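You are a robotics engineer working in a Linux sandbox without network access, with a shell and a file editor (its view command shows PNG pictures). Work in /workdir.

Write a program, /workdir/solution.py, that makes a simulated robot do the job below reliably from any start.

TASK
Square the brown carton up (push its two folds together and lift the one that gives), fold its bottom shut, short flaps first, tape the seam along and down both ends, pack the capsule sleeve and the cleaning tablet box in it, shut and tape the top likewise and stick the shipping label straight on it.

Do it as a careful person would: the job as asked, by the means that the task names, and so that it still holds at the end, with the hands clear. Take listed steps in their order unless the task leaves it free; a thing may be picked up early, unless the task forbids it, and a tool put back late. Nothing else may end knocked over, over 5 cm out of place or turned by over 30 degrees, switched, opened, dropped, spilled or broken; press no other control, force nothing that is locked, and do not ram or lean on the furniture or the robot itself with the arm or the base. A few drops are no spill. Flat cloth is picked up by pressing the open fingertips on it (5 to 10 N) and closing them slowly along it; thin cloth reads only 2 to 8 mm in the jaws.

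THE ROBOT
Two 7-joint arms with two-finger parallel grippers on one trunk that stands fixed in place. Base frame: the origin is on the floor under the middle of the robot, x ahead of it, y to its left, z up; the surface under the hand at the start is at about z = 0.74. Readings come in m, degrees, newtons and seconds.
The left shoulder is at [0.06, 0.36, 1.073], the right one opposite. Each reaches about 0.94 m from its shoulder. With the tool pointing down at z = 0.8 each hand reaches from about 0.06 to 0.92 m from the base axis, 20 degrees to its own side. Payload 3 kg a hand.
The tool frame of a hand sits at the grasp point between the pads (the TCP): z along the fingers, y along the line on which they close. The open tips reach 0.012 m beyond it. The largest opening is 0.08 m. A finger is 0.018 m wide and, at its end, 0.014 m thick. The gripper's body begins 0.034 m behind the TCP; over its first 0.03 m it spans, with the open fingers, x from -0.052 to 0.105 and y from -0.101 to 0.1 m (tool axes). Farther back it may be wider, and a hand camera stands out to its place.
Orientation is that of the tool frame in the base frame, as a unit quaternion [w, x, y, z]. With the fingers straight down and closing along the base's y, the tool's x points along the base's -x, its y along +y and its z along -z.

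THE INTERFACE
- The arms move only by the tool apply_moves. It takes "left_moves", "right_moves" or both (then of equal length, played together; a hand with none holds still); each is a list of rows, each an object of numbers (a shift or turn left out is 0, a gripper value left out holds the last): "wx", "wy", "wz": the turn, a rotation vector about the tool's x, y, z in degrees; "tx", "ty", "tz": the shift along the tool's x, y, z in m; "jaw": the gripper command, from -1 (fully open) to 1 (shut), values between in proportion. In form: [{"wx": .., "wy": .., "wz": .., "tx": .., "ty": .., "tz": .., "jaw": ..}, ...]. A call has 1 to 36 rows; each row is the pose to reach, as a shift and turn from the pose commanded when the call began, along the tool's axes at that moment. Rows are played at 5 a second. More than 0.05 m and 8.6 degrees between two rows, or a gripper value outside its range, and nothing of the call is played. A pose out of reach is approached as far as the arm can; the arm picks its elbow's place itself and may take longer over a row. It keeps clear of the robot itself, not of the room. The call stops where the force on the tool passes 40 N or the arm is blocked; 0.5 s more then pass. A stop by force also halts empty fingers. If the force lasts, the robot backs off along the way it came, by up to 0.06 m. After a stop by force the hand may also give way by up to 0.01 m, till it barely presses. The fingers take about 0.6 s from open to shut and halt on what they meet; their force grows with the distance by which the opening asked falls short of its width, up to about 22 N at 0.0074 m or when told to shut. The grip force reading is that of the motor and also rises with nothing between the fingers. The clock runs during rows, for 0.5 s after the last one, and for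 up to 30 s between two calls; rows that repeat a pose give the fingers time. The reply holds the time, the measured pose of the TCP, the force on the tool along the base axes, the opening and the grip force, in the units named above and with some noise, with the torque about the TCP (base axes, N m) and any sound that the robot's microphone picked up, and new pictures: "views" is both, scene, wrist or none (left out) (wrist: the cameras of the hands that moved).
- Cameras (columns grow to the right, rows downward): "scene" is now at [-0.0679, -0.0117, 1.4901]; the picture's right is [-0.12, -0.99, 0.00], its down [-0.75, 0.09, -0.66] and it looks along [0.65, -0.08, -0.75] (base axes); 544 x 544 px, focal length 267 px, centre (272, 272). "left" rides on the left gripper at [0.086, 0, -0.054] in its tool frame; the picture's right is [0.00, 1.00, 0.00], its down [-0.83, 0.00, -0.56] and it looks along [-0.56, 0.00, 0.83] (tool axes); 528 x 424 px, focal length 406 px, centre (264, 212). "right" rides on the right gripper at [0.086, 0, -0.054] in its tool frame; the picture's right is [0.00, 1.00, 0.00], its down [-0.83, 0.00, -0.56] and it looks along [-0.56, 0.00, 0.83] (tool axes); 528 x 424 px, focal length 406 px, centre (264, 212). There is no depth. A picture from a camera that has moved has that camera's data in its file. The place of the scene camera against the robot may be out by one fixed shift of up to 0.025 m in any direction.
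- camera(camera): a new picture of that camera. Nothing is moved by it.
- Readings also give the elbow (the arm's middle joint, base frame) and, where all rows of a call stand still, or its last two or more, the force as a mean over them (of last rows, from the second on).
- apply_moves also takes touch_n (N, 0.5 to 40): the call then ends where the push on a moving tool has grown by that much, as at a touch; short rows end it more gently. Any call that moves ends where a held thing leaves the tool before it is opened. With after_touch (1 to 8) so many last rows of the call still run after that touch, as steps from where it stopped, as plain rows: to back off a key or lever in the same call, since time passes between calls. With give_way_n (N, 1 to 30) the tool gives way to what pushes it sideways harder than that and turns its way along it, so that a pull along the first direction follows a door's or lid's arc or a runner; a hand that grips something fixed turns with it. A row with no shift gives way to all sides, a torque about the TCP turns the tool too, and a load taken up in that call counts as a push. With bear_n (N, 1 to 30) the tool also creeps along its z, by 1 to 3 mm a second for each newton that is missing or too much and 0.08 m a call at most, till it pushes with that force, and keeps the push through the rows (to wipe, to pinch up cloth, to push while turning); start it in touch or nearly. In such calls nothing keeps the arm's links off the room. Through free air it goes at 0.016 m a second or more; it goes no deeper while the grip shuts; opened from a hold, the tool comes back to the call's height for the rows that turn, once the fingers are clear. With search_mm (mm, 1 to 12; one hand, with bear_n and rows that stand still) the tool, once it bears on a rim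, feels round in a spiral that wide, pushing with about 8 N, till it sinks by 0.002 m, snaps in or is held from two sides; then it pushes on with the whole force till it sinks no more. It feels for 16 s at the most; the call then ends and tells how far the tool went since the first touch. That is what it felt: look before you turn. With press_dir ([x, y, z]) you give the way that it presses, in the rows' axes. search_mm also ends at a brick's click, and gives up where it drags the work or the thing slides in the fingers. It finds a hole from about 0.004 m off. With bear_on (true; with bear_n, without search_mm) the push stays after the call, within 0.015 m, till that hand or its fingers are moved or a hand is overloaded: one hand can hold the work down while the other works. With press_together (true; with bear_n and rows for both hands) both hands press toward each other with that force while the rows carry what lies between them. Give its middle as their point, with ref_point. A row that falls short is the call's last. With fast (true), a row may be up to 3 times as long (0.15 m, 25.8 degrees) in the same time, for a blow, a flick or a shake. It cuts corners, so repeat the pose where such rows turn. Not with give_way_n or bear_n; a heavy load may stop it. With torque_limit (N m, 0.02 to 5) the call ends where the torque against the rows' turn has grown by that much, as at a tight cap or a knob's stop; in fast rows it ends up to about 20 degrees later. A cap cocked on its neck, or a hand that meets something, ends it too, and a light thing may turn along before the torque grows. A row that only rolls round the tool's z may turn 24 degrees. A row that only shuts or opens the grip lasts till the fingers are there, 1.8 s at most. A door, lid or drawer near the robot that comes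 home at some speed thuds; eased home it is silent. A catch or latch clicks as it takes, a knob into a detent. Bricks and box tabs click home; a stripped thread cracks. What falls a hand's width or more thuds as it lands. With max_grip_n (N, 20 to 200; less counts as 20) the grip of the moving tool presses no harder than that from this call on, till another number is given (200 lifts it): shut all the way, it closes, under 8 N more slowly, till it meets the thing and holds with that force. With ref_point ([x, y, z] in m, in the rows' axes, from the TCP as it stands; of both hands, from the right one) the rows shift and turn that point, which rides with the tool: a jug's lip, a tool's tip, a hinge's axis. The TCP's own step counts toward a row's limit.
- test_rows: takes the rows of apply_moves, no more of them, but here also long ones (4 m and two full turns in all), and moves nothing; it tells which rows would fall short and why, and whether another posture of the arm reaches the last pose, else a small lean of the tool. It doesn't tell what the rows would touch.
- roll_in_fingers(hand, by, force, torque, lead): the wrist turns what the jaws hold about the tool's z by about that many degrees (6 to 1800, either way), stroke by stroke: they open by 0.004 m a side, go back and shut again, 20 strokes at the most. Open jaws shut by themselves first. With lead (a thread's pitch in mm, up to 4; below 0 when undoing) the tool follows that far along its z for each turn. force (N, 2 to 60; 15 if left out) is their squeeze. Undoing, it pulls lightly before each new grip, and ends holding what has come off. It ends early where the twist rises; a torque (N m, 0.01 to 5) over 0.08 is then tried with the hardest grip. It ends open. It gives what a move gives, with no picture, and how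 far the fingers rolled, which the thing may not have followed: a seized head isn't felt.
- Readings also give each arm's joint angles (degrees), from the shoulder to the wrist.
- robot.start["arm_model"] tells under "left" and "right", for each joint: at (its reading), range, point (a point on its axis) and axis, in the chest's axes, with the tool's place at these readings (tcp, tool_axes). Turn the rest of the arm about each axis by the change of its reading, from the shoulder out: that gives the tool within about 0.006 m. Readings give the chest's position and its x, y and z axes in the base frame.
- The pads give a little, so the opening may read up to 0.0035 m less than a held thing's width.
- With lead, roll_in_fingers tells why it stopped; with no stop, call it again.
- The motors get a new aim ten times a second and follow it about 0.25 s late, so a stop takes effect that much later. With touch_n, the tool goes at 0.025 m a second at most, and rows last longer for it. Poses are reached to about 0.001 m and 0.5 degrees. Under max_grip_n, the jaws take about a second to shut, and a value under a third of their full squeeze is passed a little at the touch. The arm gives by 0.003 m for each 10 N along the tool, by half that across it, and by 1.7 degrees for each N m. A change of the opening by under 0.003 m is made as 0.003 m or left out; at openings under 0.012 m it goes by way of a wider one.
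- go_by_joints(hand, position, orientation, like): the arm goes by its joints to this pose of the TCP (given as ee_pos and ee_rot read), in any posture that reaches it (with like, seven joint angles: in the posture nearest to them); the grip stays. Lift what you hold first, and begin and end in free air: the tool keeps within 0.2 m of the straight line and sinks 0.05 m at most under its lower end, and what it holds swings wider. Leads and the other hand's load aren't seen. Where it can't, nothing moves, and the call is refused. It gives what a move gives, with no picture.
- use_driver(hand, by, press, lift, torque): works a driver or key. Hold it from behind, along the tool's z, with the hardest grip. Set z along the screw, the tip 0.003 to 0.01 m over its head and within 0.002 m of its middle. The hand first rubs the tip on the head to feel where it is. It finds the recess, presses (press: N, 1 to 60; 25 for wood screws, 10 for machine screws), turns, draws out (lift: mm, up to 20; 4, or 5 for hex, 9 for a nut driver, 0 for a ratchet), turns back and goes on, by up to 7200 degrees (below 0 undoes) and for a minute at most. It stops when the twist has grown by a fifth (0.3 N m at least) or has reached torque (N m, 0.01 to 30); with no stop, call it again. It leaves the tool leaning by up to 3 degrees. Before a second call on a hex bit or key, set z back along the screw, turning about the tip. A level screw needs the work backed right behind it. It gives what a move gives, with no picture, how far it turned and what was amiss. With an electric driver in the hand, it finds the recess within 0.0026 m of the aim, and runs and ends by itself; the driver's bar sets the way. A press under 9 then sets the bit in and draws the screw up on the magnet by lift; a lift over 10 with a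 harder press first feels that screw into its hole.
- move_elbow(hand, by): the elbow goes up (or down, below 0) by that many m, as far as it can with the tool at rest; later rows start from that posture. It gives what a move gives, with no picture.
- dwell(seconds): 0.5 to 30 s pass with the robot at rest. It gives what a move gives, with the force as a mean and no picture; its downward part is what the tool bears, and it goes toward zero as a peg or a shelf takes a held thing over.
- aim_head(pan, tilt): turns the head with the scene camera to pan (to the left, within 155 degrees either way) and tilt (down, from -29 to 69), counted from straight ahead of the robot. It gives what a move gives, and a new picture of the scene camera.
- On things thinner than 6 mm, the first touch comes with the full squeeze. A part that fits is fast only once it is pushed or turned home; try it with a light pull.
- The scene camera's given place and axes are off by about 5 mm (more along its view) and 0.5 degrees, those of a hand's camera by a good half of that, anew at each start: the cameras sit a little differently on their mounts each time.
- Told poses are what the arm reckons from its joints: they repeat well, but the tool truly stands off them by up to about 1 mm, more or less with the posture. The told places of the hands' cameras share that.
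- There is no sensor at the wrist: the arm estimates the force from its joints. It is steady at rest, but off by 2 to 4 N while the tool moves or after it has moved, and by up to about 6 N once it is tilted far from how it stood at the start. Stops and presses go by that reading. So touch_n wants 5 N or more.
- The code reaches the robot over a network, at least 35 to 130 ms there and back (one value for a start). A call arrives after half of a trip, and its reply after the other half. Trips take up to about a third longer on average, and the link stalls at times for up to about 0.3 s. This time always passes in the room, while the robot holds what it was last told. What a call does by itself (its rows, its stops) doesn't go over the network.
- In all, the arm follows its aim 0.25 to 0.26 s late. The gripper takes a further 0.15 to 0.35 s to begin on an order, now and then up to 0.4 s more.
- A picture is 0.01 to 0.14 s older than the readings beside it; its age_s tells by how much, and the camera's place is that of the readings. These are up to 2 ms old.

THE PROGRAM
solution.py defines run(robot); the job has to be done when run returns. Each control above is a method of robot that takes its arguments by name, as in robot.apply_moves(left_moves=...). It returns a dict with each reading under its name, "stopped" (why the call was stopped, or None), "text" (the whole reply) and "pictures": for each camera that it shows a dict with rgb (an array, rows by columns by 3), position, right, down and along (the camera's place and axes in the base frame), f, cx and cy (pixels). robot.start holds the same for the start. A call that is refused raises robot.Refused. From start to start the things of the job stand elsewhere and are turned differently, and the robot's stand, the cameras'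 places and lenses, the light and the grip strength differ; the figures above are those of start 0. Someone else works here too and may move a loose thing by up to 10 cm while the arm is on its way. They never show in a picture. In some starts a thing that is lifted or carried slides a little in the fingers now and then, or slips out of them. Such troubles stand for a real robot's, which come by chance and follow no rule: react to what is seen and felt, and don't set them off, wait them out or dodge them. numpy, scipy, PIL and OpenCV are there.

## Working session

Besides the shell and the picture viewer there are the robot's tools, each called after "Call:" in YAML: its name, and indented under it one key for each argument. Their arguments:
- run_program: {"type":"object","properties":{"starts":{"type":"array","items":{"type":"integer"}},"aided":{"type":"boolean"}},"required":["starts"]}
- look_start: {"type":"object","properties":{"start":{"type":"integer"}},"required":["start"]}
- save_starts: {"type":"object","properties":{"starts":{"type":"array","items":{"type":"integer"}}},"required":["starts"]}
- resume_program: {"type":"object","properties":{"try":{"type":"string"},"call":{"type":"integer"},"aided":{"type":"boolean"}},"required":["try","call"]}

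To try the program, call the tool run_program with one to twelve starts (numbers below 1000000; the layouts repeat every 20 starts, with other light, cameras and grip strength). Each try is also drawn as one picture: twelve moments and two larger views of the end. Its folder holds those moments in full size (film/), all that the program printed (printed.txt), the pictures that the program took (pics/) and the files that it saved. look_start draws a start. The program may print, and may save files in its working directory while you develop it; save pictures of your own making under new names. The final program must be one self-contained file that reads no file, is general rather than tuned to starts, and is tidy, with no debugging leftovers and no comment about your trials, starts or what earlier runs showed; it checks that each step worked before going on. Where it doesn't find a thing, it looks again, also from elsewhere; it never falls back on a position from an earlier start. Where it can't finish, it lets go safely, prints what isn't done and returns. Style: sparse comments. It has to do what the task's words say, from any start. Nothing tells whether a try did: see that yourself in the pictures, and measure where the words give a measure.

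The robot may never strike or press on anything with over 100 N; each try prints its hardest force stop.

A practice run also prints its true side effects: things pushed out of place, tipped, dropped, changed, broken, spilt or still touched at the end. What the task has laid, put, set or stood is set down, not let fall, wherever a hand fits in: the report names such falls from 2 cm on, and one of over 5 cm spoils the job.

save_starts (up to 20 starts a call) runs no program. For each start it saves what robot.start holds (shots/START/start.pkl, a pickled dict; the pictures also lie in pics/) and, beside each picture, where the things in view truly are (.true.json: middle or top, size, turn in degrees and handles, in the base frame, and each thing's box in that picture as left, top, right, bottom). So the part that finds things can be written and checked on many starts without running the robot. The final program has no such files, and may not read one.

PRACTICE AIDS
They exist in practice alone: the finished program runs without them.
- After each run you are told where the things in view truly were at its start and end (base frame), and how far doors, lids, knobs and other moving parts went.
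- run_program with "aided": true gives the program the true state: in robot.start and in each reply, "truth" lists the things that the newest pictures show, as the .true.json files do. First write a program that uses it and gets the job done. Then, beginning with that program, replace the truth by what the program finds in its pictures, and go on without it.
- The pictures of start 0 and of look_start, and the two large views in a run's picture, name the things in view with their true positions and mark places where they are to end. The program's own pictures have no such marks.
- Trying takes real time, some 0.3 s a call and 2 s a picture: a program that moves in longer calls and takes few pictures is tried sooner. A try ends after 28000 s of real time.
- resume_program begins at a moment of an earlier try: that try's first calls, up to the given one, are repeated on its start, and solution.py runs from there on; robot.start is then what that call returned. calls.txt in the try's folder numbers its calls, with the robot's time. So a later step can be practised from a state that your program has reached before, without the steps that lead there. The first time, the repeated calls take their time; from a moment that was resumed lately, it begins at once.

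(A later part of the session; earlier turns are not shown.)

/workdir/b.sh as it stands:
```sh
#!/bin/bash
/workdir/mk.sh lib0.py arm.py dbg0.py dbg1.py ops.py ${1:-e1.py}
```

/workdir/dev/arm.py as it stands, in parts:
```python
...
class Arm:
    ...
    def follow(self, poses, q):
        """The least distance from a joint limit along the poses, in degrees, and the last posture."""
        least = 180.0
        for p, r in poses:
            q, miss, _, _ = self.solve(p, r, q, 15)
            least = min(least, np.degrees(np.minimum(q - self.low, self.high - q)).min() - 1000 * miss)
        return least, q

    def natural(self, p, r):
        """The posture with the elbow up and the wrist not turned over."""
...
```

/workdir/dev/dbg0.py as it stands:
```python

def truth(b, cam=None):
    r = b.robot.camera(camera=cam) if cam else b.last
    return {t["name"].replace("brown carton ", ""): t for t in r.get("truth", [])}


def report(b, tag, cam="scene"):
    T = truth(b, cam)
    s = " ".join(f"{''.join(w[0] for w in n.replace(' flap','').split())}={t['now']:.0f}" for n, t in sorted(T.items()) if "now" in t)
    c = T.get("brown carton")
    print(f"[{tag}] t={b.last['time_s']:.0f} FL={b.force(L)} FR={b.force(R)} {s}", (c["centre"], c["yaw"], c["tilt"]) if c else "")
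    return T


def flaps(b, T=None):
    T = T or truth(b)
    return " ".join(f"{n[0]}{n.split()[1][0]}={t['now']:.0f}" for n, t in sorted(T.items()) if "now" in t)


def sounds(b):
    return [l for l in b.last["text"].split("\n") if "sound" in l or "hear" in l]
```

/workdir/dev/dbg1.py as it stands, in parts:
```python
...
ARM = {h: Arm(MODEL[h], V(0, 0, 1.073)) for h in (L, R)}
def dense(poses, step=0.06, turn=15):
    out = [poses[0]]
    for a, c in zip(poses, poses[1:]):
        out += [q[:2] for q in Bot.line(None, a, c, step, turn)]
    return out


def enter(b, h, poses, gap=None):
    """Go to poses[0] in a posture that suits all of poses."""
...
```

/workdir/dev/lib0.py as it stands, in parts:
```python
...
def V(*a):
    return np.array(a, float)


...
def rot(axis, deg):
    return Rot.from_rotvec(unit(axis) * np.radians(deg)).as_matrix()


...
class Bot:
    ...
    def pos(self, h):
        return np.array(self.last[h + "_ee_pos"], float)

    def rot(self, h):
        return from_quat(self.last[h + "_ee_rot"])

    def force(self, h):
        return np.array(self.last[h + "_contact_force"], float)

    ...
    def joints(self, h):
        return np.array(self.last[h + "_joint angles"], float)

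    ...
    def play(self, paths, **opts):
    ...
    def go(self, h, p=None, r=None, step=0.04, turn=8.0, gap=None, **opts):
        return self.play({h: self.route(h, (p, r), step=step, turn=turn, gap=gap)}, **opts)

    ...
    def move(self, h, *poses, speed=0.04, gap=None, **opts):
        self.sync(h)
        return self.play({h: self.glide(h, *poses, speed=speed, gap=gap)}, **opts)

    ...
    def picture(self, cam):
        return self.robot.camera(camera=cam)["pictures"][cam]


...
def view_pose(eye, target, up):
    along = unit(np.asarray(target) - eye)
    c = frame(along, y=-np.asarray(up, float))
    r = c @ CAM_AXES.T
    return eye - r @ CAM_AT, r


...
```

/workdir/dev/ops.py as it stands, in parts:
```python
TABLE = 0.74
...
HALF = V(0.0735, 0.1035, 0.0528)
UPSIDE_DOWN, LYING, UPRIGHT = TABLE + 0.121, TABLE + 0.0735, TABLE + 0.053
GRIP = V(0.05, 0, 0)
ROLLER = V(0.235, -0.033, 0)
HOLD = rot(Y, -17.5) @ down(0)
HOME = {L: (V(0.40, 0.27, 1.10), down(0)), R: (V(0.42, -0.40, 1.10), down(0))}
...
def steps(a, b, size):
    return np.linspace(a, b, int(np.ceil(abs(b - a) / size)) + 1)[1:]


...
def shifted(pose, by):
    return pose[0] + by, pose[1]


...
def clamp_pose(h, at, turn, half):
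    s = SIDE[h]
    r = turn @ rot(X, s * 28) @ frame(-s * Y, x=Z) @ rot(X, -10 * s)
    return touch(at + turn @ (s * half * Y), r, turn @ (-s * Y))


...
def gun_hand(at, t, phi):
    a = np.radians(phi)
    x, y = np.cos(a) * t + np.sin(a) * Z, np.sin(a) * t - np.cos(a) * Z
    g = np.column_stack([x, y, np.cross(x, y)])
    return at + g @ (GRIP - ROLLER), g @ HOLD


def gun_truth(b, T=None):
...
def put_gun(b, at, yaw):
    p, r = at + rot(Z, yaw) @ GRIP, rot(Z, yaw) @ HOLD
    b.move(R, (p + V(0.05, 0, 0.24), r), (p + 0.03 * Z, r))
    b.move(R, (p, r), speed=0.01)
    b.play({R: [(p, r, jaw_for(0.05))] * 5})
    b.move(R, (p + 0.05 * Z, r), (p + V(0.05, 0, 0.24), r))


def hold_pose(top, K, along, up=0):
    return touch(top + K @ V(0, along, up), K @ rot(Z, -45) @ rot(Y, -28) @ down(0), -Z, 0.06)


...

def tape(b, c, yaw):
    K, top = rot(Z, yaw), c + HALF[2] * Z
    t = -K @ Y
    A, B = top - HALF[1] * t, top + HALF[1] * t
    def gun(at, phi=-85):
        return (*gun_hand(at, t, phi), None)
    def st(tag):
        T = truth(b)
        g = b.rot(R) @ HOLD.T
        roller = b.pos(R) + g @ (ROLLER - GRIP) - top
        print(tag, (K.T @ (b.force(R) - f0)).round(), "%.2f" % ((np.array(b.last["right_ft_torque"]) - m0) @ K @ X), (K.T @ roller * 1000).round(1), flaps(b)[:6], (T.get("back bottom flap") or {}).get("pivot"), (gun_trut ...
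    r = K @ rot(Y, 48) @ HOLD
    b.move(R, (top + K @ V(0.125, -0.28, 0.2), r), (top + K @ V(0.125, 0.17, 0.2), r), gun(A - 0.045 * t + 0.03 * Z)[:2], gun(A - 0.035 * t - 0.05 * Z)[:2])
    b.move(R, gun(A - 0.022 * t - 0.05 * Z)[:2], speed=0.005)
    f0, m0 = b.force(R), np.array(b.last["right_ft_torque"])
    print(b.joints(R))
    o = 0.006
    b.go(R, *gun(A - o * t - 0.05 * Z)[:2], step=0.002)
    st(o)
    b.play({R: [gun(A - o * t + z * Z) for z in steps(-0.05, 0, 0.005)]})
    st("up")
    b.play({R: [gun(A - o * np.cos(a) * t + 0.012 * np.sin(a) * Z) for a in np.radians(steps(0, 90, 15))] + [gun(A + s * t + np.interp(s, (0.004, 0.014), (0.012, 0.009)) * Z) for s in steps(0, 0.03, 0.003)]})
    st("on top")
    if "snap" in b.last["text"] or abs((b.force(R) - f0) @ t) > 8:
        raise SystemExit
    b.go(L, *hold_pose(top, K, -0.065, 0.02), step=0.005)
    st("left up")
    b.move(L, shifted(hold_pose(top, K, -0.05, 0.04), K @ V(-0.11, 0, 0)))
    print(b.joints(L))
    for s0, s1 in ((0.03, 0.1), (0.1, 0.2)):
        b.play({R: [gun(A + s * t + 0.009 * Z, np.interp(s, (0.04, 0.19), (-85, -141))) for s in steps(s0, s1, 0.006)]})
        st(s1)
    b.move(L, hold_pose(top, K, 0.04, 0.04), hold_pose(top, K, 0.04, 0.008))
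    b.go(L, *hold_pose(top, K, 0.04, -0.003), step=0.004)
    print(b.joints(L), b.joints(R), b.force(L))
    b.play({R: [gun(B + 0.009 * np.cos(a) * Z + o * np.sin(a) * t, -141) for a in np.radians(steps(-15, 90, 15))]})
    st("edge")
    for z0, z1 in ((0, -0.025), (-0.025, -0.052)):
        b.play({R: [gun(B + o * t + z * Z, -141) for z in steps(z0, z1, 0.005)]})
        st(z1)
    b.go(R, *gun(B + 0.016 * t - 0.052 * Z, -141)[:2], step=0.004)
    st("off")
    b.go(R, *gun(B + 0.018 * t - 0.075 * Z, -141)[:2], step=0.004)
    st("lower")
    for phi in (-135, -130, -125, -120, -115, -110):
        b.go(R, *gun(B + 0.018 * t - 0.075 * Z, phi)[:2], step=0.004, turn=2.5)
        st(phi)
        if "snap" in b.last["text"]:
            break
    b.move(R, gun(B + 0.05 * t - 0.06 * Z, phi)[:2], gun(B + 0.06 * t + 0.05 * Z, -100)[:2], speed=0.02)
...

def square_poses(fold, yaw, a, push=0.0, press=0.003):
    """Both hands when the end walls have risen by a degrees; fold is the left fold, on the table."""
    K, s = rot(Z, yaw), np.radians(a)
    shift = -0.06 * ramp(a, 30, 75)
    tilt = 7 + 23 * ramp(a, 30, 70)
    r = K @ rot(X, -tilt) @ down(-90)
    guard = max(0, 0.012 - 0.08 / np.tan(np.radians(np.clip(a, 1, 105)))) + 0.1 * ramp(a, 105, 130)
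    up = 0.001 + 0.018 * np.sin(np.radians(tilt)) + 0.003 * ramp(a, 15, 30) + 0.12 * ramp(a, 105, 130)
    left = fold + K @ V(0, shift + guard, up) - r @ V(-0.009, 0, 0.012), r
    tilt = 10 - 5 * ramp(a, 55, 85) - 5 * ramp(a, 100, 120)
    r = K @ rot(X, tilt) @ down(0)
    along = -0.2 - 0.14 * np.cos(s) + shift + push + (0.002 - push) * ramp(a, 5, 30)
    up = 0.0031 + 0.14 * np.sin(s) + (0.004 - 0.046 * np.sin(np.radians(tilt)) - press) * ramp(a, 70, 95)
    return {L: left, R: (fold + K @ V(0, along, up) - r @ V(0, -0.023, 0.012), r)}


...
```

```bash
cd /workdir/dev; cat > e1.py <<'EOF'

def run(robot):
    b = Bot(robot)
    b.cmd[L] = shifted(b.cmd[L], -0.0033 * Z)
    K = rot(Z, -11.6)
    top = V(0.428, -0.0905, 0.9138)
    t = -K @ Y
    A, B = top - HALF[1] * t, top + HALF[1] * t
    def gun(at, phi=-85):
        return (*gun_hand(at, t, phi), None)
    def st(tag):
        T = truth(b)
        g = b.rot(R) @ HOLD.T
        roller = b.pos(R) + g @ (ROLLER - GRIP) - top
        print(tag, (K.T @ (b.force(R) - f0)).round(), "%.2f" % ((np.array(b.last["right_ft_torque"]) - m0) @ K @ X), (K.T @ roller * 1000).round(), flaps(b)[:6], (T.get("back bottom flap") or {}).get("pivot"), (gun_truth(b) or "")[:17], [s[-8:] for s in sounds(b)])
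    f0, m0 = b.force(R), np.array(b.last["right_ft_torque"])
    o = 0.001
    b.go(R, *gun(A - o * t - 0.05 * Z)[:2], step=0.002)
    st(o)
    b.play({R: [gun(A - o * t + z * Z) for z in steps(-0.05, 0, 0.005)]})
    st("up")
    b.play({R: [gun(A - np.interp(z, (0, 0.014), (o, 0.003)) * t + z * Z) for z in steps(0, 0.014, 0.003)]})
    st("edge")
    b.play({R: [gun(A + s * t + np.interp(s, (0.010, 0.02), (0.014, 0.0095)) * Z) for s in steps(-0.003, 0.035, 0.003)]})
    st("on top")
    if "snap" in b.last["text"] or abs((b.force(R) - f0) @ t) > 6:
        return
    b.go(L, *hold_pose(top, K, -0.065, 0.02), step=0.005)
    st("left up")
    b.move(L, shifted(hold_pose(top, K, -0.05, 0.04), K @ V(-0.11, 0, 0)))
    for s0, s1 in ((0.035, 0.1), (0.1, 0.2)):
        b.play({R: [gun(A + s * t + 0.0095 * Z, np.interp(s, (0.04, 0.19), (-85, -141))) for s in steps(s0, s1, 0.006)]})
        st(s1)
    b.move(L, hold_pose(top, K, 0.04, 0.04), hold_pose(top, K, 0.04, 0.008))
    b.go(L, *hold_pose(top, K, 0.04, -0.003), step=0.004)
    print(b.joints(L), b.joints(R), b.force(L))
    o = 0.004
    b.play({R: [gun(B + 0.0095 * np.cos(a) * Z + 0.0095 * np.sin(a) * t, -141) for a in np.radians(steps(-15, 75, 15))]})
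    st("edge")
    for z0, z1 in ((0, -0.025), (-0.025, -0.052)):
        b.play({R: [gun(B + np.interp(z, (-0.012, 0), (o, 0.009)) * t + z * Z, -141) for z in steps(z0, z1, 0.005)]})
        st(z1)
    b.go(R, *gun(B + 0.016 * t - 0.052 * Z, -141)[:2], step=0.004)
    st("off")
    b.go(R, *gun(B + 0.018 * t - 0.075 * Z, -141)[:2], step=0.004)
    st("lower")
    for phi in (-135, -130, -125, -120, -115, -110):
        b.go(R, *gun(B + 0.018 * t - 0.075 * Z, phi)[:2], step=0.004, turn=2.5)
        st(phi)
        if "snap" in b.last["text"]:
            break
    b.move(R, gun(B + 0.05 * t - 0.06 * Z, phi)[:2], gun(B + 0.06 * t + 0.05 * Z, -100)[:2], speed=0.02)
    st("away")
    b.move(L, hold_pose(top, K, 0.04, 0.05), HOME[L])
    b.picture("scene")
EOF
../b.sh
```

```text
ok
```

Call:
resume_program:
  try: "050_start14"
  call: 70
  aided: true

```text
start 14: the program ran to its end; ended at 260 s after 24 calls; force stops 0; side effects: tape gun is still touched; picture: runs/053_start14/film.png
truly, at the start (base frame, m): capsule sleeve middle [0.65, -0.02, 0.76], turned -87.0 degrees; brown carton inside top [0.4, -0.05, 0.813], turned -90.0 degrees; cleaning tablet box middle [0.61, -0.207, 0.757], turned 77.0 degrees; shipping label middle [0.595, 0.21, 0.815], turned -90.0 degrees; long dark post middle [0.615, 0.405, 0.832], turned -90.0 degrees; label feeder middle [0.621, 0.21, 0.777], turned -90.0 degrees; long dark post middle [0.615, 0.455, 0.832], turned -90.0 degrees; short pale post middle [0.615, 0.505, 0.818], turned -90.0 degrees; brown carton back top flap middle [0.531, -0.19, 0.751], turned to 0.0 degrees (shut 90.0, open 0.0); post rack middle [0.615, 0.48, 0.758], turned -90.0 degrees; brown carton back wall middle [0.445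, -0.19, 0.751], turned to 178.0 degrees (shut 90.0, open 0.0); short pale post middle [0.615, 0.555, 0.818], turned -90.0 degrees; red tape gun middle [0.509, -0.426, 0.769], turned 10.0 degrees; brown carton back bottom flap middle [0.359, -0.19, 0.751], turned to 0.0 degrees (shut 90.0, open 0.0); brown carton front top flap middle [0.531, -0.05, 0.742], turned to 0.0 degrees (shut 90.0, open 0.0); brown carton left top flap middle [0.527, -0.02, 0.748], turned to 0.0 degrees (shut 90.0, open 0.0)
truly, at the end (base frame, m): brown carton middle [0.366, -0.052, 0.861], turned -99.0 degrees; capsule sleeve middle [0.65, -0.02, 0.76], turned -87.0 degrees; brown carton inside top [0.437, -0.063, 0.906], turned -99.0 degrees; cleaning tablet box middle [0.61, -0.207, 0.757], turned 77.0 degrees; shipping label middle [0.595, 0.21, 0.815], turned -90.0 degrees; red tape gun middle [0.401, -0.224, 1.107], turned 78.0 degrees; brown carton front bottom flap middle [0.401, -0.057, 0.912], turned to 90.4 degrees (shut 90.0, open 0.0); brown carton back bottom flap middle [0.472, -0.073, 0.912], turned to 90.4 degrees (shut 90.0, open 0.0); long dark post middle [0.615, 0.405, 0.832], turned -90.0 degrees; long dark post middle [0.615, 0.455, 0.832], turned -90.0 degrees; label feeder middle [0.621, 0.21, 0.777], turned -90.0 degrees; brown carton front top flap middle [0.366, -0.052, 0.775], turned to 0.4 degrees (shut 90.0, open 0.0); short pale post middle [0.615, 0.505, 0.818], turned -90.0 degrees; pale shelf middle [0.42, 0.52, 0.745], turned -90.0 degrees
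truly, parts that move: brown carton back top flap turns from 90 (shut) to 0 (open) degrees: 0 at the start, 0 to 0 on the way, 0 at the end; brown carton back wall turns from 90 (shut) to 0 (open) degrees: 178 at the start, 178 to 178 on the way, 178 at the end; brown carton back bottom flap turns from 90 (shut) to 0 (open) degrees: 0 at the start, 0 to 90.4 on the way, 90.4 at the end; brown carton front top flap turns from 90 (shut) to 0 (open) degrees: 0 at the start, 0 to 2 on the way, 0.4 at the end; brown carton left top flap turns from 90 (shut) to 0 (open) degrees: 0 at the start, 0 to 0 on the way, 0 at the end; brown carton front bottom flap turns from 90 (shut) to 0 (open) degrees: 90 at the start, 89.9 to 90.4 on the way, 90.4 at the end
0.001 [1. 6. 0.] 0.55 [ -1. 111. -51.] bb=90  [0.497, -0.107, 0.912] sag 0.3 yaw 1.1 h ['ard: rip']
up [1. 5. 3.] 0.61 [ -0. 109.  -0.] bb=90  [0.497, -0.107, 0.912] sag 0.0 yaw 2.1 h ['ard: rip']
edge [ 0.  1. -0.] -0.25 [ -1. 106.  14.] bb=90  [0.497, -0.107, 0.912] sag -0.2 yaw 0.3  []
on top [-1.  0. 11.] -0.32 [-1. 67. 13.] bb=90  [0.497, -0.107, 0.912] sag 0.5 yaw 0.5 h ['rip, rip']
left up [-0.  0. 11.] -0.35 [-1. 67. 13.] bb=90  [0.498, -0.107, 0.912] sag -0.3 yaw 0.0  []
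0.1 [ 1.  3. 12.] 0.41 [ 1.  7. 13.] bb=90  [0.498, -0.107, 0.912] sag 0.3 yaw 0.3 h ['rip, rip']
0.2 [1. 1. 7.] 0.33 [  1. -94.  12.] bb=90  [0.498, -0.107, 0.912] sag 0.8 yaw 0.6 h ['rip, rip']
[ 52.4   9.7   0.1 140.   38.6   3.1 -42.4] [-34.8  11.6  29.7 120.3  22.6 124.3 -30.5] [-3.3  1.5  5.6]
edge [ 1. -4.  2.] -0.70 [   1. -117.    0.] bb=90  [0.498, -0.107, 0.912] sag -0.0 yaw -0.0 ['ard: rip']
-0.025 [-0. -5.  1.] -0.95 [   1. -112.  -29.] bb=90  [0.499, -0.107, 0.912] sag 0.2 yaw -1.7  ['ard: rip']
-0.052 [ 2. -3.  0.] -0.66 [   1. -112.  -55.] bb=90  [0.499, -0.107, 0.912] sag -0.3 yaw -1.9 ['ard: rip']
off [-0. -0.  1.] -0.39 [   0. -119.  -53.] bb=90  [0.499, -0.107, 0.912] sag -0.2 yaw -1.6 []
lower [-0.  0.  1.] -0.43 [  -0. -121.  -75.] bb=90  [0.499, -0.107, 0.912] sag -0.4 yaw -1.9 []
-135 [ 0. -0.  0.] -0.35 [   1. -121.  -75.] bb=90  [0.499, -0.107, 0.912] sag -0.3 yaw -1.6 []
-130 [ 1. -2.  1.] -0.31 [   1. -122.  -75.] bb=90  [0.499, -0.107, 0.912] sag -0.4 yaw -2.1 []
-125 [  1. -10.   7.] -0.61 [   2. -126.  -75.] bb=90  [0.5, -0.103, 0.912] sag -0.4 yaw -1.3 []
-120 [ 1. -9.  9.] -0.72 [   1. -126.  -74.] bb=90  [0.502, -0.096, 0.912] sag -0.1 yaw -1.5 []
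-115 [  1. -11.  11.] -0.58 [  -0. -127.  -74.] bb=90  [0.504, -0.089, 0.912] sag -0.7 yaw -1.8 []
-110 [  1. -11.  12.] -0.51 [   1. -125.  -73.] bb=90  [0.508, -0.078, 0.912] sag 0.2 yaw -1.1  []
away [-0.  1. -1.] -0.26 [  -0. -159.   48.] bb=90  [0.507, -0.079, 0.912] sag -0.2 yaw -1.1 ['rd: snap']
```

View /workdir/runs/053_start14/film.png

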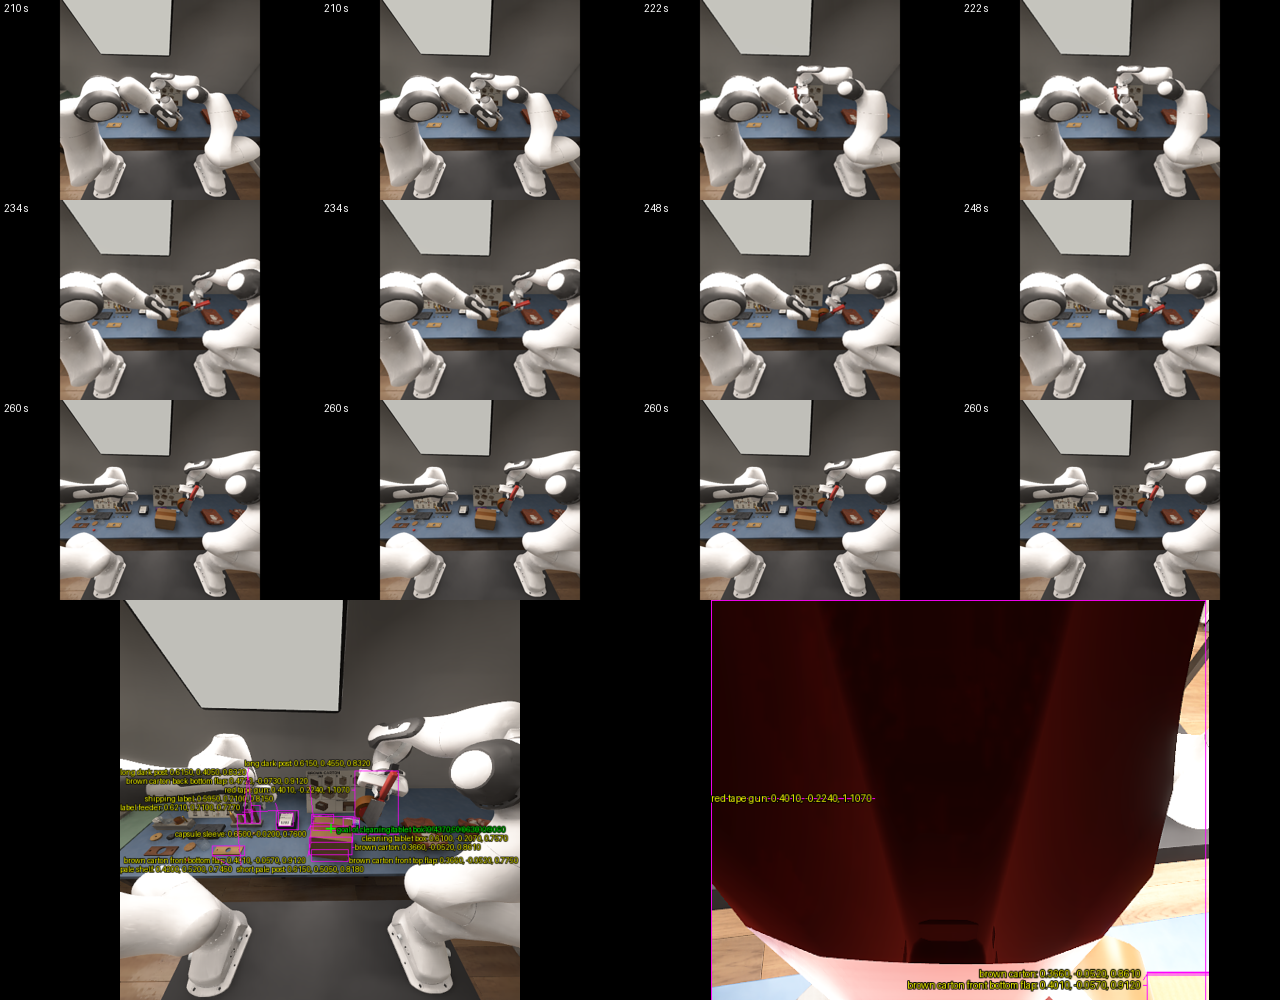

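```bash
cd /workdir/dev; tail -5 ../runs/053_start14/calls.txt | cut -c1-200; cat > e2.py <<'EOF'

def run(robot):
    b = Bot(robot)
    K = rot(Z, -9)
    top = V(0.437, -0.064, 0.9138)
    b.move(R, (V(0.45, -0.45, 1.2), None))
    for eye, tg in (((-0.16, 0.19, 0.06), (0, 0.1, -0.01)), ((-0.1, 0.0, 0.2), (0, 0, 0)), ((-0.17, -0.2, 0.08), (0, -0.1, -0.02))):
        p = view_pose(top + K @ V(*eye), top + K @ V(*tg), Z)
        b.move(L, (V(p[0][0], p[0][1], 1.1), None), p)
        b.picture(L)
EOF
../b.sh e2.py
```

```text
90 252.4 s apply_moves
91 254.0 s apply_moves
92 256.7 s apply_moves
93 259.9 s apply_moves
94 260.0 s camera
ok
```

Call:
resume_program:
  try: "053_start14"
  call: 94
  aided: true

```text
start 14: the program ran to its end; ended at 273 s after 7 calls; force stops 0; side effects: tape gun is still touched; picture: runs/054_start14/film.png
truly, at the start (base frame, m): capsule sleeve middle [0.65, -0.02, 0.76], turned -87.0 degrees; brown carton inside top [0.4, -0.05, 0.813], turned -90.0 degrees; cleaning tablet box middle [0.61, -0.207, 0.757], turned 77.0 degrees; shipping label middle [0.595, 0.21, 0.815], turned -90.0 degrees; long dark post middle [0.615, 0.405, 0.832], turned -90.0 degrees; label feeder middle [0.621, 0.21, 0.777], turned -90.0 degrees; long dark post middle [0.615, 0.455, 0.832], turned -90.0 degrees; short pale post middle [0.615, 0.505, 0.818], turned -90.0 degrees; brown carton back top flap middle [0.531, -0.19, 0.751], turned to 0.0 degrees (shut 90.0, open 0.0); post rack middle [0.615, 0.48, 0.758], turned -90.0 degrees; brown carton back wall middle [0.445, -0.19, 0.751], turned to 178.0 degrees (shut 90.0, open 0.0); short pale post middle [0.615, 0.555, 0.818], turned -90.0 degrees; red tape gun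 middle [0.509, -0.426, 0.769], turned 10.0 degrees; brown carton back bottom flap middle [0.359, -0.19, 0.751], turned to 0.0 degrees (shut 90.0, open 0.0); brown carton front top flap middle [0.531, -0.05, 0.742], turned to 0.0 degrees (shut 90.0, open 0.0); brown carton left top flap middle [0.527, -0.02, 0.748], turned to 0.0 degrees (shut 90.0, open 0.0)
truly, at the end (base frame, m): brown carton middle [0.366, -0.052, 0.861], turned -99.0 degrees; capsule sleeve middle [0.65, -0.02, 0.76], turned -87.0 degrees; cleaning tablet box middle [0.61, -0.207, 0.757], turned 77.0 degrees; shipping label middle [0.595, 0.21, 0.815], turned -90.0 degrees; red tape gun middle [0.455, -0.426, 1.159], turned 78.0 degrees; brown carton right bottom flap middle [0.427, -0.131, 0.907], turned to 91.6 degrees (shut 90.0, open 0.0); brown carton front bottom flap middle [0.401, -0.057, 0.912], turned to 90.4 degrees (shut 90.0, open 0.0); brown carton right wall middle [0.42, -0.166, 0.861], turned to 88.2 degrees (shut 90.0, open 0.0); brown carton back bottom flap middle [0.472, -0.073, 0.912], turned to 90.4 degrees (shut 90.0, open 0.0)
truly, parts that move: brown carton back top flap turns from 90 (shut) to 0 (open) degrees: 0 at the start, 0 to 0 on the way, 0 at the end; brown carton back wall turns from 90 (shut) to 0 (open) degrees: 178 at the start, 91.8 to 178 on the way, 91.8 at the end; brown carton back bottom flap turns from 90 (shut) to 0 (open) degrees: 0 at the start, 0 to 90.4 on the way, 90.4 at the end; brown carton front top flap turns from 90 (shut) to 0 (open) degrees: 0 at the start, 0 to 2 on the way, 0.4 at the end; brown carton left top flap turns from 90 (shut) to 0 (open) degrees: 0 at the start, 0 to 0 on the way, -0 at the end; brown carton front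 bottom flap turns from 90 (shut) to 0 (open) degrees: 90 at the start, 89.9 to 90.4 on the way, 90.4 at the end; brown carton left wall turns from 90 (shut) to 0 (open) degrees: 88.2 at the start, 88.2 to 88.2 on the way, 88.2 at the end; brown carton left bottom flap turns from 90 (shut) to 0 (open) degrees: 91.3 at the start, 91.3 to 91.3 on the way, 91.3 at the end
```

```bash
cd /workdir; ls runs/054_start14/pics; cat dev/mont.py; python3 dev/mont.py pics/m.png 3 1 runs/054_start14/pics/*left.png
```

```text
123_scene.json
123_scene.png
126_left.json
126_left.png
128_left.json
128_left.png
130_left.json
130_left.png
import sys
from PIL import Image, ImageDraw
out=sys.argv[1]; cols=int(sys.argv[2]); scale=float(sys.argv[3]); fs=sys.argv[4:]
ims=[]
for f in fs:
    rotate=f.endswith(':r')
    f=f[:-2] if rotate else f
    im=Image.open(f).convert('RGB')
    if rotate: im=im.rotate(180)
    im=im.resize((int(im.width*scale),int(im.height*scale)),Image.LANCZOS)
    ImageDraw.Draw(im).text((3,3),f.split('/')[-1],fill=(255,255,0))
    ims.append(im)
W=max(i.width for i in ims);H=max(i.height for i in ims)
m=Image.new('RGB',(W*cols,H*((len(ims)+cols-1)//cols)))
for j,im in enumerate(ims): m.paste(im,((j%cols)*W,(j//cols)*H))
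m.save(out)
```

View /workdir/pics/m.png

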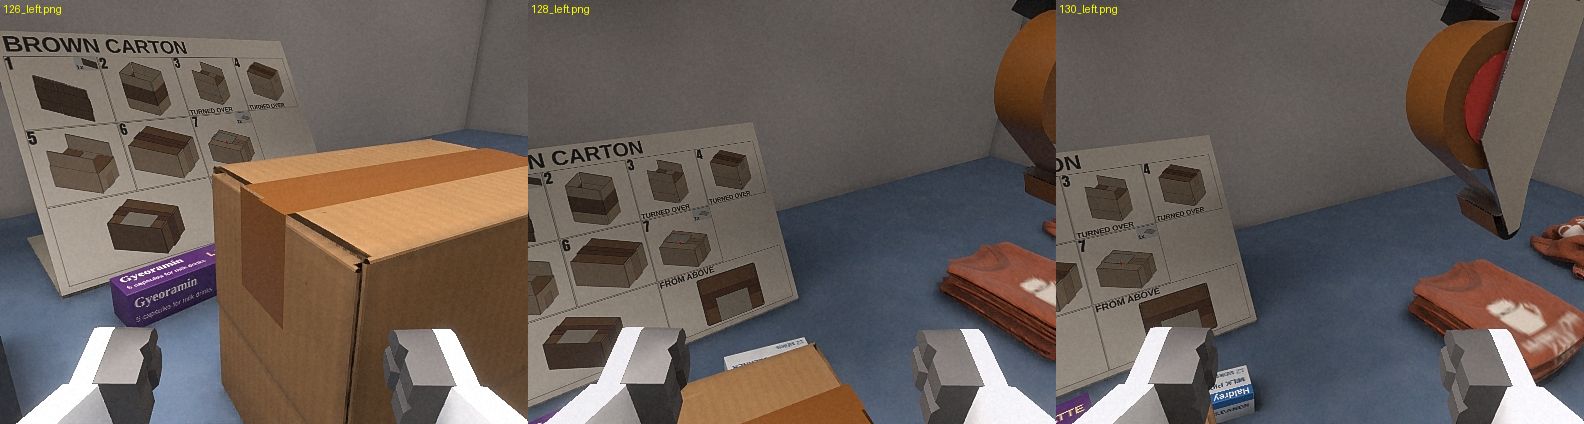

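```bash
cd /workdir/dev; cat > e2.py <<'EOF'

def run(robot):
    b = Bot(robot)
    K = rot(Z, -9)
    top = V(0.437, -0.064, 0.9138)
    put_gun(b, V(0.42, -0.459, 0.769), 10)
    p = view_pose(top + K @ V(-0.02, -0.28, 0.08), top + K @ V(0, -0.1, -0.03), Z)
    enter(b, R, [p])
    b.picture(R)
    print(b.pos(R), p[0])
EOF
../b.sh e2.py
```

```text
ok
```

Call:
resume_program:
  try: "053_start14"
  call: 94
  aided: true

```text
start 14: the program ran to its end; ended at 276 s after 6 calls; force stops 0; side effects: none; picture: runs/055_start14/film.png
truly, at the start (base frame, m): capsule sleeve middle [0.65, -0.02, 0.76], turned -87.0 degrees; brown carton inside top [0.4, -0.05, 0.813], turned -90.0 degrees; cleaning tablet box middle [0.61, -0.207, 0.757], turned 77.0 degrees; shipping label middle [0.595, 0.21, 0.815], turned -90.0 degrees; long dark post middle [0.615, 0.405, 0.832], turned -90.0 degrees; label feeder middle [0.621, 0.21, 0.777], turned -90.0 degrees; long dark post middle [0.615, 0.455, 0.832], turned -90.0 degrees; short pale post middle [0.615, 0.505, 0.818], turned -90.0 degrees; brown carton back top flap middle [0.531, -0.19, 0.751], turned to 0.0 degrees (shut 90.0, open 0.0); post rack middle [0.615, 0.48, 0.758], turned -90.0 degrees; brown carton back wall middle [0.445, -0.19, 0.751], turned to 178.0 degrees (shut 90.0, open 0.0); short pale post middle [0.615, 0.555, 0.818], turned -90.0 degrees; red tape gun middle [0.509, -0.426, 0.769], turned 10.0 degrees; brown carton back bottom flap middle [0.359, -0.19, 0.751], turned to 0.0 degrees (shut 90.0, open 0.0); brown carton front top flap middle [0.531, -0.05, 0.742], turned to 0.0 degrees (shut 90.0, open 0.0); brown carton left top flap middle [0.527, -0.02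, 0.748], turned to 0.0 degrees (shut 90.0, open 0.0)
truly, at the end (base frame, m): brown carton middle [0.366, -0.052, 0.861], turned -99.0 degrees; capsule sleeve middle [0.65, -0.02, 0.76], turned -87.0 degrees; brown carton inside top [0.437, -0.063, 0.906], turned -99.0 degrees; cleaning tablet box middle [0.61, -0.207, 0.757], turned 77.0 degrees; shipping label middle [0.595, 0.21, 0.815], turned -90.0 degrees; brown carton right wall middle [0.42, -0.166, 0.861], turned to 88.2 degrees (shut 90.0, open 0.0); brown carton right bottom flap middle [0.427, -0.131, 0.907], turned to 91.6 degrees (shut 90.0, open 0.0); brown carton right top flap middle [0.42, -0.166, 0.779], turned to 0.0 degrees (shut 90.0, open 0.0); brown carton front bottom flap middle [0.401, -0.057, 0.912], turned to 90.4 degrees (shut 90.0, open 0.0); brown carton back bottom flap middle [0.472, -0.073, 0.912], turned to 90.4 degrees (shut 90.0, open 0.0); brown carton back wall middle [0.507, -0.079, 0.861], turned to 91.8 degrees (shut 90.0, open 0.0); red tape gun middle [0.512, -0.425, 0.769], turned 10.0 degrees; brown carton front top flap middle [0.366, -0.052, 0.775], turned to 0.4 degrees (shut 90.0, open 0.0); brown carton back top flap middle [0.507, -0.079, 0.775], turned to 0.6 degrees (shut 90.0, open 0.0); brown carton left wall middle [0.453, 0.035, 0.861], turned to 88.2 degrees (shut 90.0, open 0.0); brown carton left top flap middle [0.453, 0.035, 0.779], turned to -0.0 degrees (shut 90.0, open 0.0)
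truly, parts that move: brown carton back top flap turns from 90 (shut) to 0 (open) degrees: 0 at the start, 0 to 0.6 on the way, 0.6 at the end; brown carton back wall turns from 90 (shut) to 0 (open) degrees: 178 at the start, 91.8 to 178 on the way, 91.8 at the end; brown carton back bottom flap turns from 90 (shut) to 0 (open) degrees: 0 at the start, 0 to 90.4 on the way, 90.4 at the end; brown carton front top flap turns from 90 (shut) to 0 (open) degrees: 0 at the start, 0 to 0.4 on the way, 0.4 at the end; brown carton left top flap turns from 90 (shut) to 0 (open) degrees: 0 at the start, 0 to 0 on the way, -0 at the end; brown carton front bottom flap turns from 90 (shut) to 0 (open) degrees: 90.4 at the start, 90.4 to 90.4 on the way, 90.4 at the end; brown carton left wall turns from 90 (shut) to 0 (open) degrees: 88.2 at the start, 88.2 to 88.2 on the way, 88.2 at the end; brown carton right wall turns from 90 (shut) to 0 (open) degrees: 88.2 at the start, 88.2 to 88.2 on the way, 88.2 at the end
enter right rows 16 16
[ 0.3877 -0.2808  0.9108] [ 0.3889 -0.2811  0.9107]
```

```bash
cd /workdir; python3 dev/mont.py pics/m.png 1 1.3 runs/055_start14/pics/*right.png; grep -n "snap" -r runs/053_start14/*.txt | head
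```

```text
runs/053_start14/printed.txt:20:away [-0.  1. -1.] -0.26 [  -0. -159.   48.] bb=90  [0.507, -0.079, 0.912] sag -0.2 yaw -1.1 ['rd: snap']
```

View /workdir/pics/m.png

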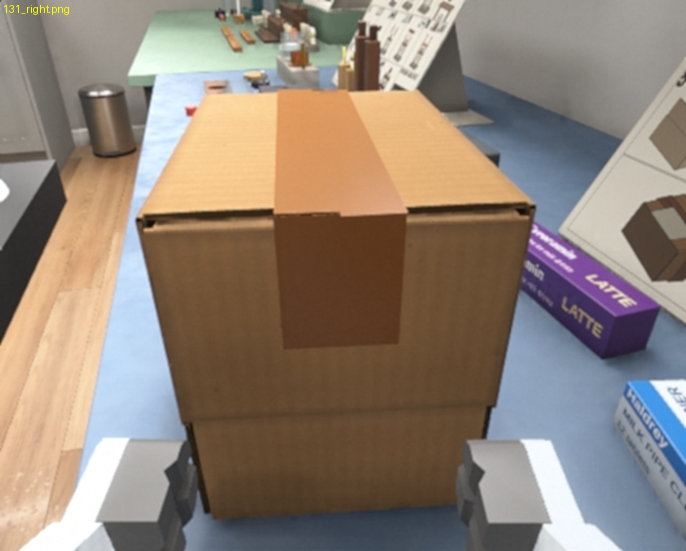

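```bash
cd /workdir/dev; tail -26 ../runs/053_start14/calls.txt | tr '\n' ';'; cat > e2.py <<'EOF'

def run(robot):
    b = Bot(robot)
    K = rot(Z, -11.6)
    top = V(0.428, -0.0905, 0.9138)
    t = -K @ Y
    A, B = top - HALF[1] * t, top + HALF[1] * t
    def gun(at, phi=-85):
        return (*gun_hand(at, t, phi), None)
    def st(tag):
        T = truth(b)
        g = b.rot(R) @ HOLD.T
        roller = b.pos(R) + g @ (ROLLER - GRIP) - top
        print(tag, (K.T @ (b.force(R) - f0)).round(), "%.2f" % ((np.array(b.last["right_ft_torque"]) - m0) @ K @ X), (K.T @ roller * 1000).round(), (T.get("back bottom flap") or {}).get("pivot"), [s[-8:] for s in sounds(b)])
    f0, m0 = b.force(R), np.array(b.last["right_ft_torque"])
    st("start")
    for d in (0.016, 0.025, 0.035, 0.045, 0.06, 0.075, 0.09, 0.11, 0.13):
        b.go(R, *gun(B + d * t - 0.052 * Z, -141)[:2], step=0.004)
        st(d)
        if "snap" in b.last["text"]:
            break
EOF
../b.sh e2.py
```

```text
69 210.3 s apply_moves;70 211.9 s apply_moves;71 214.8 s apply_moves;72 217.4 s apply_moves;73 219.0 s apply_moves;74 222.2 s apply_moves;75 223.8 s apply_moves;76 225.5 s apply_moves;77 228.3 s apply_moves;78 232.3 s apply_moves;79 234.3 s apply_moves;80 235.6 s apply_moves;81 237.4 s apply_moves;82 239.0 s apply_moves;83 240.8 s apply_moves;84 242.4 s apply_moves;85 244.3 s apply_moves;86 245.9 s apply_moves;87 247.5 s apply_moves;88 249.2 s apply_moves;89 250.8 s apply_moves;90 252.4 s apply_moves;91 254.0 s apply_moves;92 256.7 s apply_moves;93 259.9 s apply_moves;94 260.0 s camera;ok
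```

Call:
resume_program:
  try: "053_start14"
  call: 83
  aided: true

```text
start 14: the program ran to its end; ended at 252 s after 8 calls; force stops 0; side effects: order carton back bottom is still touched; order carton front bottom is still touched; tape gun is still touched; picture: runs/056_start14/film.png
truly, at the start (base frame, m): capsule sleeve middle [0.65, -0.02, 0.76], turned -87.0 degrees; brown carton inside top [0.4, -0.05, 0.813], turned -90.0 degrees; cleaning tablet box middle [0.61, -0.207, 0.757], turned 77.0 degrees; shipping label middle [0.595, 0.21, 0.815], turned -90.0 degrees; long dark post middle [0.615, 0.405, 0.832], turned -90.0 degrees; label feeder middle [0.621, 0.21, 0.777], turned -90.0 degrees; long dark post middle [0.615, 0.455, 0.832], turned -90.0 degrees; short pale post middle [0.615, 0.505, 0.818], turned -90.0 degrees; brown carton back top flap middle [0.531, -0.19, 0.751], turned to 0.0 degrees (shut 90.0, open 0.0); post rack middle [0.615, 0.48, 0.758], turned -90.0 degrees; brown carton back wall middle [0.445, -0.19, 0.751], turned to 178.0 degrees (shut 90.0, open 0.0); short pale post middle [0.615, 0.555, 0.818], turned -90.0 degrees; red tape gun middle [0.509, -0.426, 0.769], turned 10.0 degrees; brown carton back bottom flap middle [0.359, -0.19, 0.751], turned to 0.0 degrees (shut 90.0, open 0.0); brown carton front top flap middle [0.531, -0.05, 0.742], turned to 0.0 degrees (shut 90.0, open 0.0); brown carton left top flap middle [0.527, -0.02, 0.748], turned to 0.0 degrees (shut 90.0, open 0.0)
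truly, at the end (base frame, m): brown carton middle [0.359, -0.074, 0.861], turned -101.0 degrees; cleaning tablet box middle [0.61, -0.207, 0.757], turned 77.0 degrees; shipping label middle [0.595, 0.21, 0.815], turned -90.0 degrees; brown carton front bottom flap middle [0.394, -0.081, 0.912], turned to 90.4 degrees (shut 90.0, open 0.0); brown carton back bottom flap middle [0.464, -0.1, 0.912], turned to 90.4 degrees (shut 90.0, open 0.0); red tape gun middle [0.371, -0.373, 0.986], turned 79.0 degrees; brown carton front top flap middle [0.359, -0.075, 0.775], turned to 1.2 degrees (shut 90.0, open 0.0); folded orange t-shirt middle [0.521, -0.635, 0.791], turned -90.0 degrees; folded orange t-shirt middle [0.522, -0.64, 0.771], turned -89.0 degrees; label feeder middle [0.621, 0.21, 0.777], turned -90.0 degrees; folded orange t-shirt middle [0.52, -0.633, 0.75], turned -91.0 degrees; leaflet middle [0.819, -0.12, 0.873], turned -90.0 degrees
truly, parts that move: brown carton back top flap turns from 90 (shut) to 0 (open) degrees: 0 at the start, 0 to 0 on the way, 0 at the end; brown carton back wall turns from 90 (shut) to 0 (open) degrees: 178 at the start, 178 to 178 on the way, 178 at the end; brown carton back bottom flap turns from 90 (shut) to 0 (open) degrees: 0 at the start, 0 to 90.4 on the way, 90.4 at the end; brown carton front top flap turns from 90 (shut) to 0 (open) degrees: 0 at the start, 0 to 2 on the way, 1.2 at the end; brown carton left top flap turns from 90 (shut) to 0 (open) degrees: 0 at the start, 0 to 0 on the way, 0 at the end; brown carton front bottom flap turns from 90 (shut) to 0 (open) degrees: 90 at the start, 89.9 to 90.4 on the way, 90.4 at the end
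start [0. 0. 0.] 0.00 [   1. -112.  -55.] [0.499, -0.107, 0.912] ['ard: rip']
0.016 [-1.  3.  0.] 0.29 [  -1. -115.  -50.] [0.499, -0.107, 0.912] []
0.025 [-2.  4. -0.] 0.32 [   0. -124.  -49.] [0.499, -0.107, 0.912] []
0.035 [-2.  4.  1.] 0.25 [   0. -134.  -49.] [0.499, -0.107, 0.912] []
0.045 [-2.  4. -1.] 0.36 [   0. -144.  -50.] [0.499, -0.107, 0.912] []
0.06 [-1.  3.  1.] 0.17 [  -1. -159.  -51.] [0.499, -0.107, 0.912] []
0.075 [-1.  3.  0.] 0.23 [   0. -174.  -51.] [0.499, -0.107, 0.912] []
0.09 [-3.  4.  2.] 0.29 [  -0. -189.  -51.] [0.499, -0.107, 0.912] []
0.11 [-1.  6. -0.] 0.31 [   0. -208.  -52.] [0.499, -0.107, 0.912] ['rd: snap']
```

```bash
cd /workdir/dev
python3 - <<'EOF'
import re
s=open('ops.py').read()
a=s.index('def tape(b, c, yaw):'); e=s.index('def square_poses')
new='''def tape(b, c, yaw):
    K, top = rot(Z, yaw), c + HALF[2] * Z
    t = -K @ Y
    A, B = top - HALF[1] * t, top + HALF[1] * t
    def gun(at, phi=-85):
        return (*gun_hand(at, t, phi), None)
    def st(tag):
        T = truth(b)
        g = b.rot(R) @ HOLD.T
        roller = b.pos(R) + g @ (ROLLER - GRIP) - top
        print(tag, (K.T @ (b.force(R) - f0)).round(), "%.2f" % ((np.array(b.last["right_ft_torque"]) - m0) @ K @ X), (K.T @ roller * 1000).round(), flaps(b)[:6], (gun_truth(b) or "")[:17], [s[-5:] for s in sounds(b)])
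    r = K @ rot(Y, 48) @ HOLD
    b.move(R, (top + K @ V(0.125, -0.28, 0.2), r), (top + K @ V(0.125, 0.17, 0.2), r), gun(A - 0.045 * t + 0.03 * Z)[:2], gun(A - 0.035 * t - 0.05 * Z)[:2])
    b.move(R, gun(A - 0.022 * t - 0.05 * Z)[:2], speed=0.005)
    f0, m0 = b.force(R), np.array(b.last["right_ft_torque"])
    o = 0.001
    b.go(R, *gun(A - o * t - 0.05 * Z)[:2], step=0.002)
    st(o)
    b.play({R: [gun(A - o * t + z * Z) for z in steps(-0.05, 0, 0.005)]})
    st("up")
    b.play({R: [gun(A - np.interp(z, (0, 0.014), (o, 0.003)) * t + z * Z) for z in steps(0, 0.014, 0.003)]})
    b.play({R: [gun(A + s * t + np.interp(s, (0.010, 0.02), (0.014, 0.0095)) * Z) for s in steps(-0.003, 0.035, 0.003)]})
    st("on top")
    if "snap" in b.last["text"] or abs((b.force(R) - f0) @ t) > 6:
        raise SystemExit
    b.go(L, *hold_pose(top, K, -0.065, 0.02), step=0.005)
    b.move(L, shifted(hold_pose(top, K, -0.05, 0.04), K @ V(-0.11, 0, 0)))
    b.play({R: [gun(A + s * t + 0.0095 * Z, np.interp(s, (0.04, 0.19), (-85, -141))) for s in steps(0.035, 0.2, 0.006)]})
    st("top")
    b.move(L, hold_pose(top, K, 0.04, 0.04), hold_pose(top, K, 0.04, 0.008))
    b.go(L, *hold_pose(top, K, 0.04, -0.003), step=0.004)
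    b.play({R: [gun(B + 0.0095 * np.cos(a) * Z + 0.0095 * np.sin(a) * t, -141) for a in np.radians(steps(-15, 75, 15))]})
    st("edge")
    b.play({R: [gun(B + np.interp(z, (-0.012, 0), (0.004, 0.009)) * t + z * Z, -141) for z in steps(0, -0.052, 0.005)]})
    st("down")
    b.go(R, *gun(B + 0.13 * t - 0.052 * Z, -141)[:2], step=0.008)
    st("away")
    b.move(R, gun(B + 0.13 * t + 0.05 * Z, -110)[:2])
    b.move(L, hold_pose(top, K, 0.04, 0.05), HOME[L])


'''
open('ops.py','w').write(s[:a]+new+s[e:])
EOF
cat > k10.py <<'EOF'
exec(open('lib0.py').read()); exec(open('arm.py').read()); exec(open('dbg0.py').read()); exec(open('dbg1.py').read()); exec(open('ops.py').read())
def margins(c0,c1,yaw,off,rho):
    def pose(h, k, lift=0, half=HALF[1], up=0):
        K = rot(Z, yaw)
        c = c0 + (c1 - c0) * k
        c = c + Z * lift * (TABLE + 0.16 - c[2])
        return clamp_pose(h, c + K @ rot(Y, 90 * k) @ off + up * Z, K @ rot(Y, rho + 90 * k), half)
    out=[]
    for h in (L,R):
        P=[pose(h, 0, half=0.15, up=0.14), pose(h, 0, half=0.12), pose(h, 0, 1), pose(h, 0.5, 1), pose(h, 1, 1), pose(h, 1)]
        q=ARM[h].natural(*P[0])
        m,_=ARM[h].follow(dense(P),q)
        low=[min((p+r@V(x,y,z))[2] for x,y,z in [(a,b_,c_) for a in (-.022,.022) for b_ in (-.103,.103) for c_ in (-.034,-.11)]+[(-.052,s,c_) for s in (-.016,.016) for c_ in (-.043,-.08)]) -TABLE for p,r in (P[1],P[-1])]
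        out.append((round(m),np.round(low,3)))
    return out
for rho in (-30,-40,-45,-50,-60):
    print(rho,'f2',margins(V(.43,-.09,UPSIDE_DOWN),V(.44,-.09,LYING),-12,V(-.03,0,0),rho),'f3',margins(V(.44,-.09,LYING),V(.43,-.09,UPRIGHT),-12,V(-.03,0,0.02),rho))
EOF
python3 k10.py
```

```text
-30 f2 [(24, array([0.071, 0.013])), (-189, array([0.071, 0.013]))] f3 [(23, array([ 0.043, -0.008])), (0, array([ 0.043, -0.008]))]
-40 f2 [(23, array([0.055, 0.021])), (-157, array([0.055, 0.021]))] f3 [(25, array([0.028, 0.   ])), (-171, array([0.028, 0.   ]))]
-45 f2 [(22, array([0.048, 0.025])), (-142, array([0.048, 0.025]))] f3 [(24, array([0.021, 0.005])), (-153, array([0.021, 0.005]))]
-50 f2 [(22, array([0.042, 0.031])), (-128, array([0.042, 0.031]))] f3 [(24, array([0.014, 0.01 ])), (-139, array([0.014, 0.01 ]))]
-60 f2 [(20, array([0.031, 0.043])), (-104, array([0.031, 0.043]))] f3 [(22, array([0.003, 0.023])), (-112, array([0.003, 0.023]))]
```

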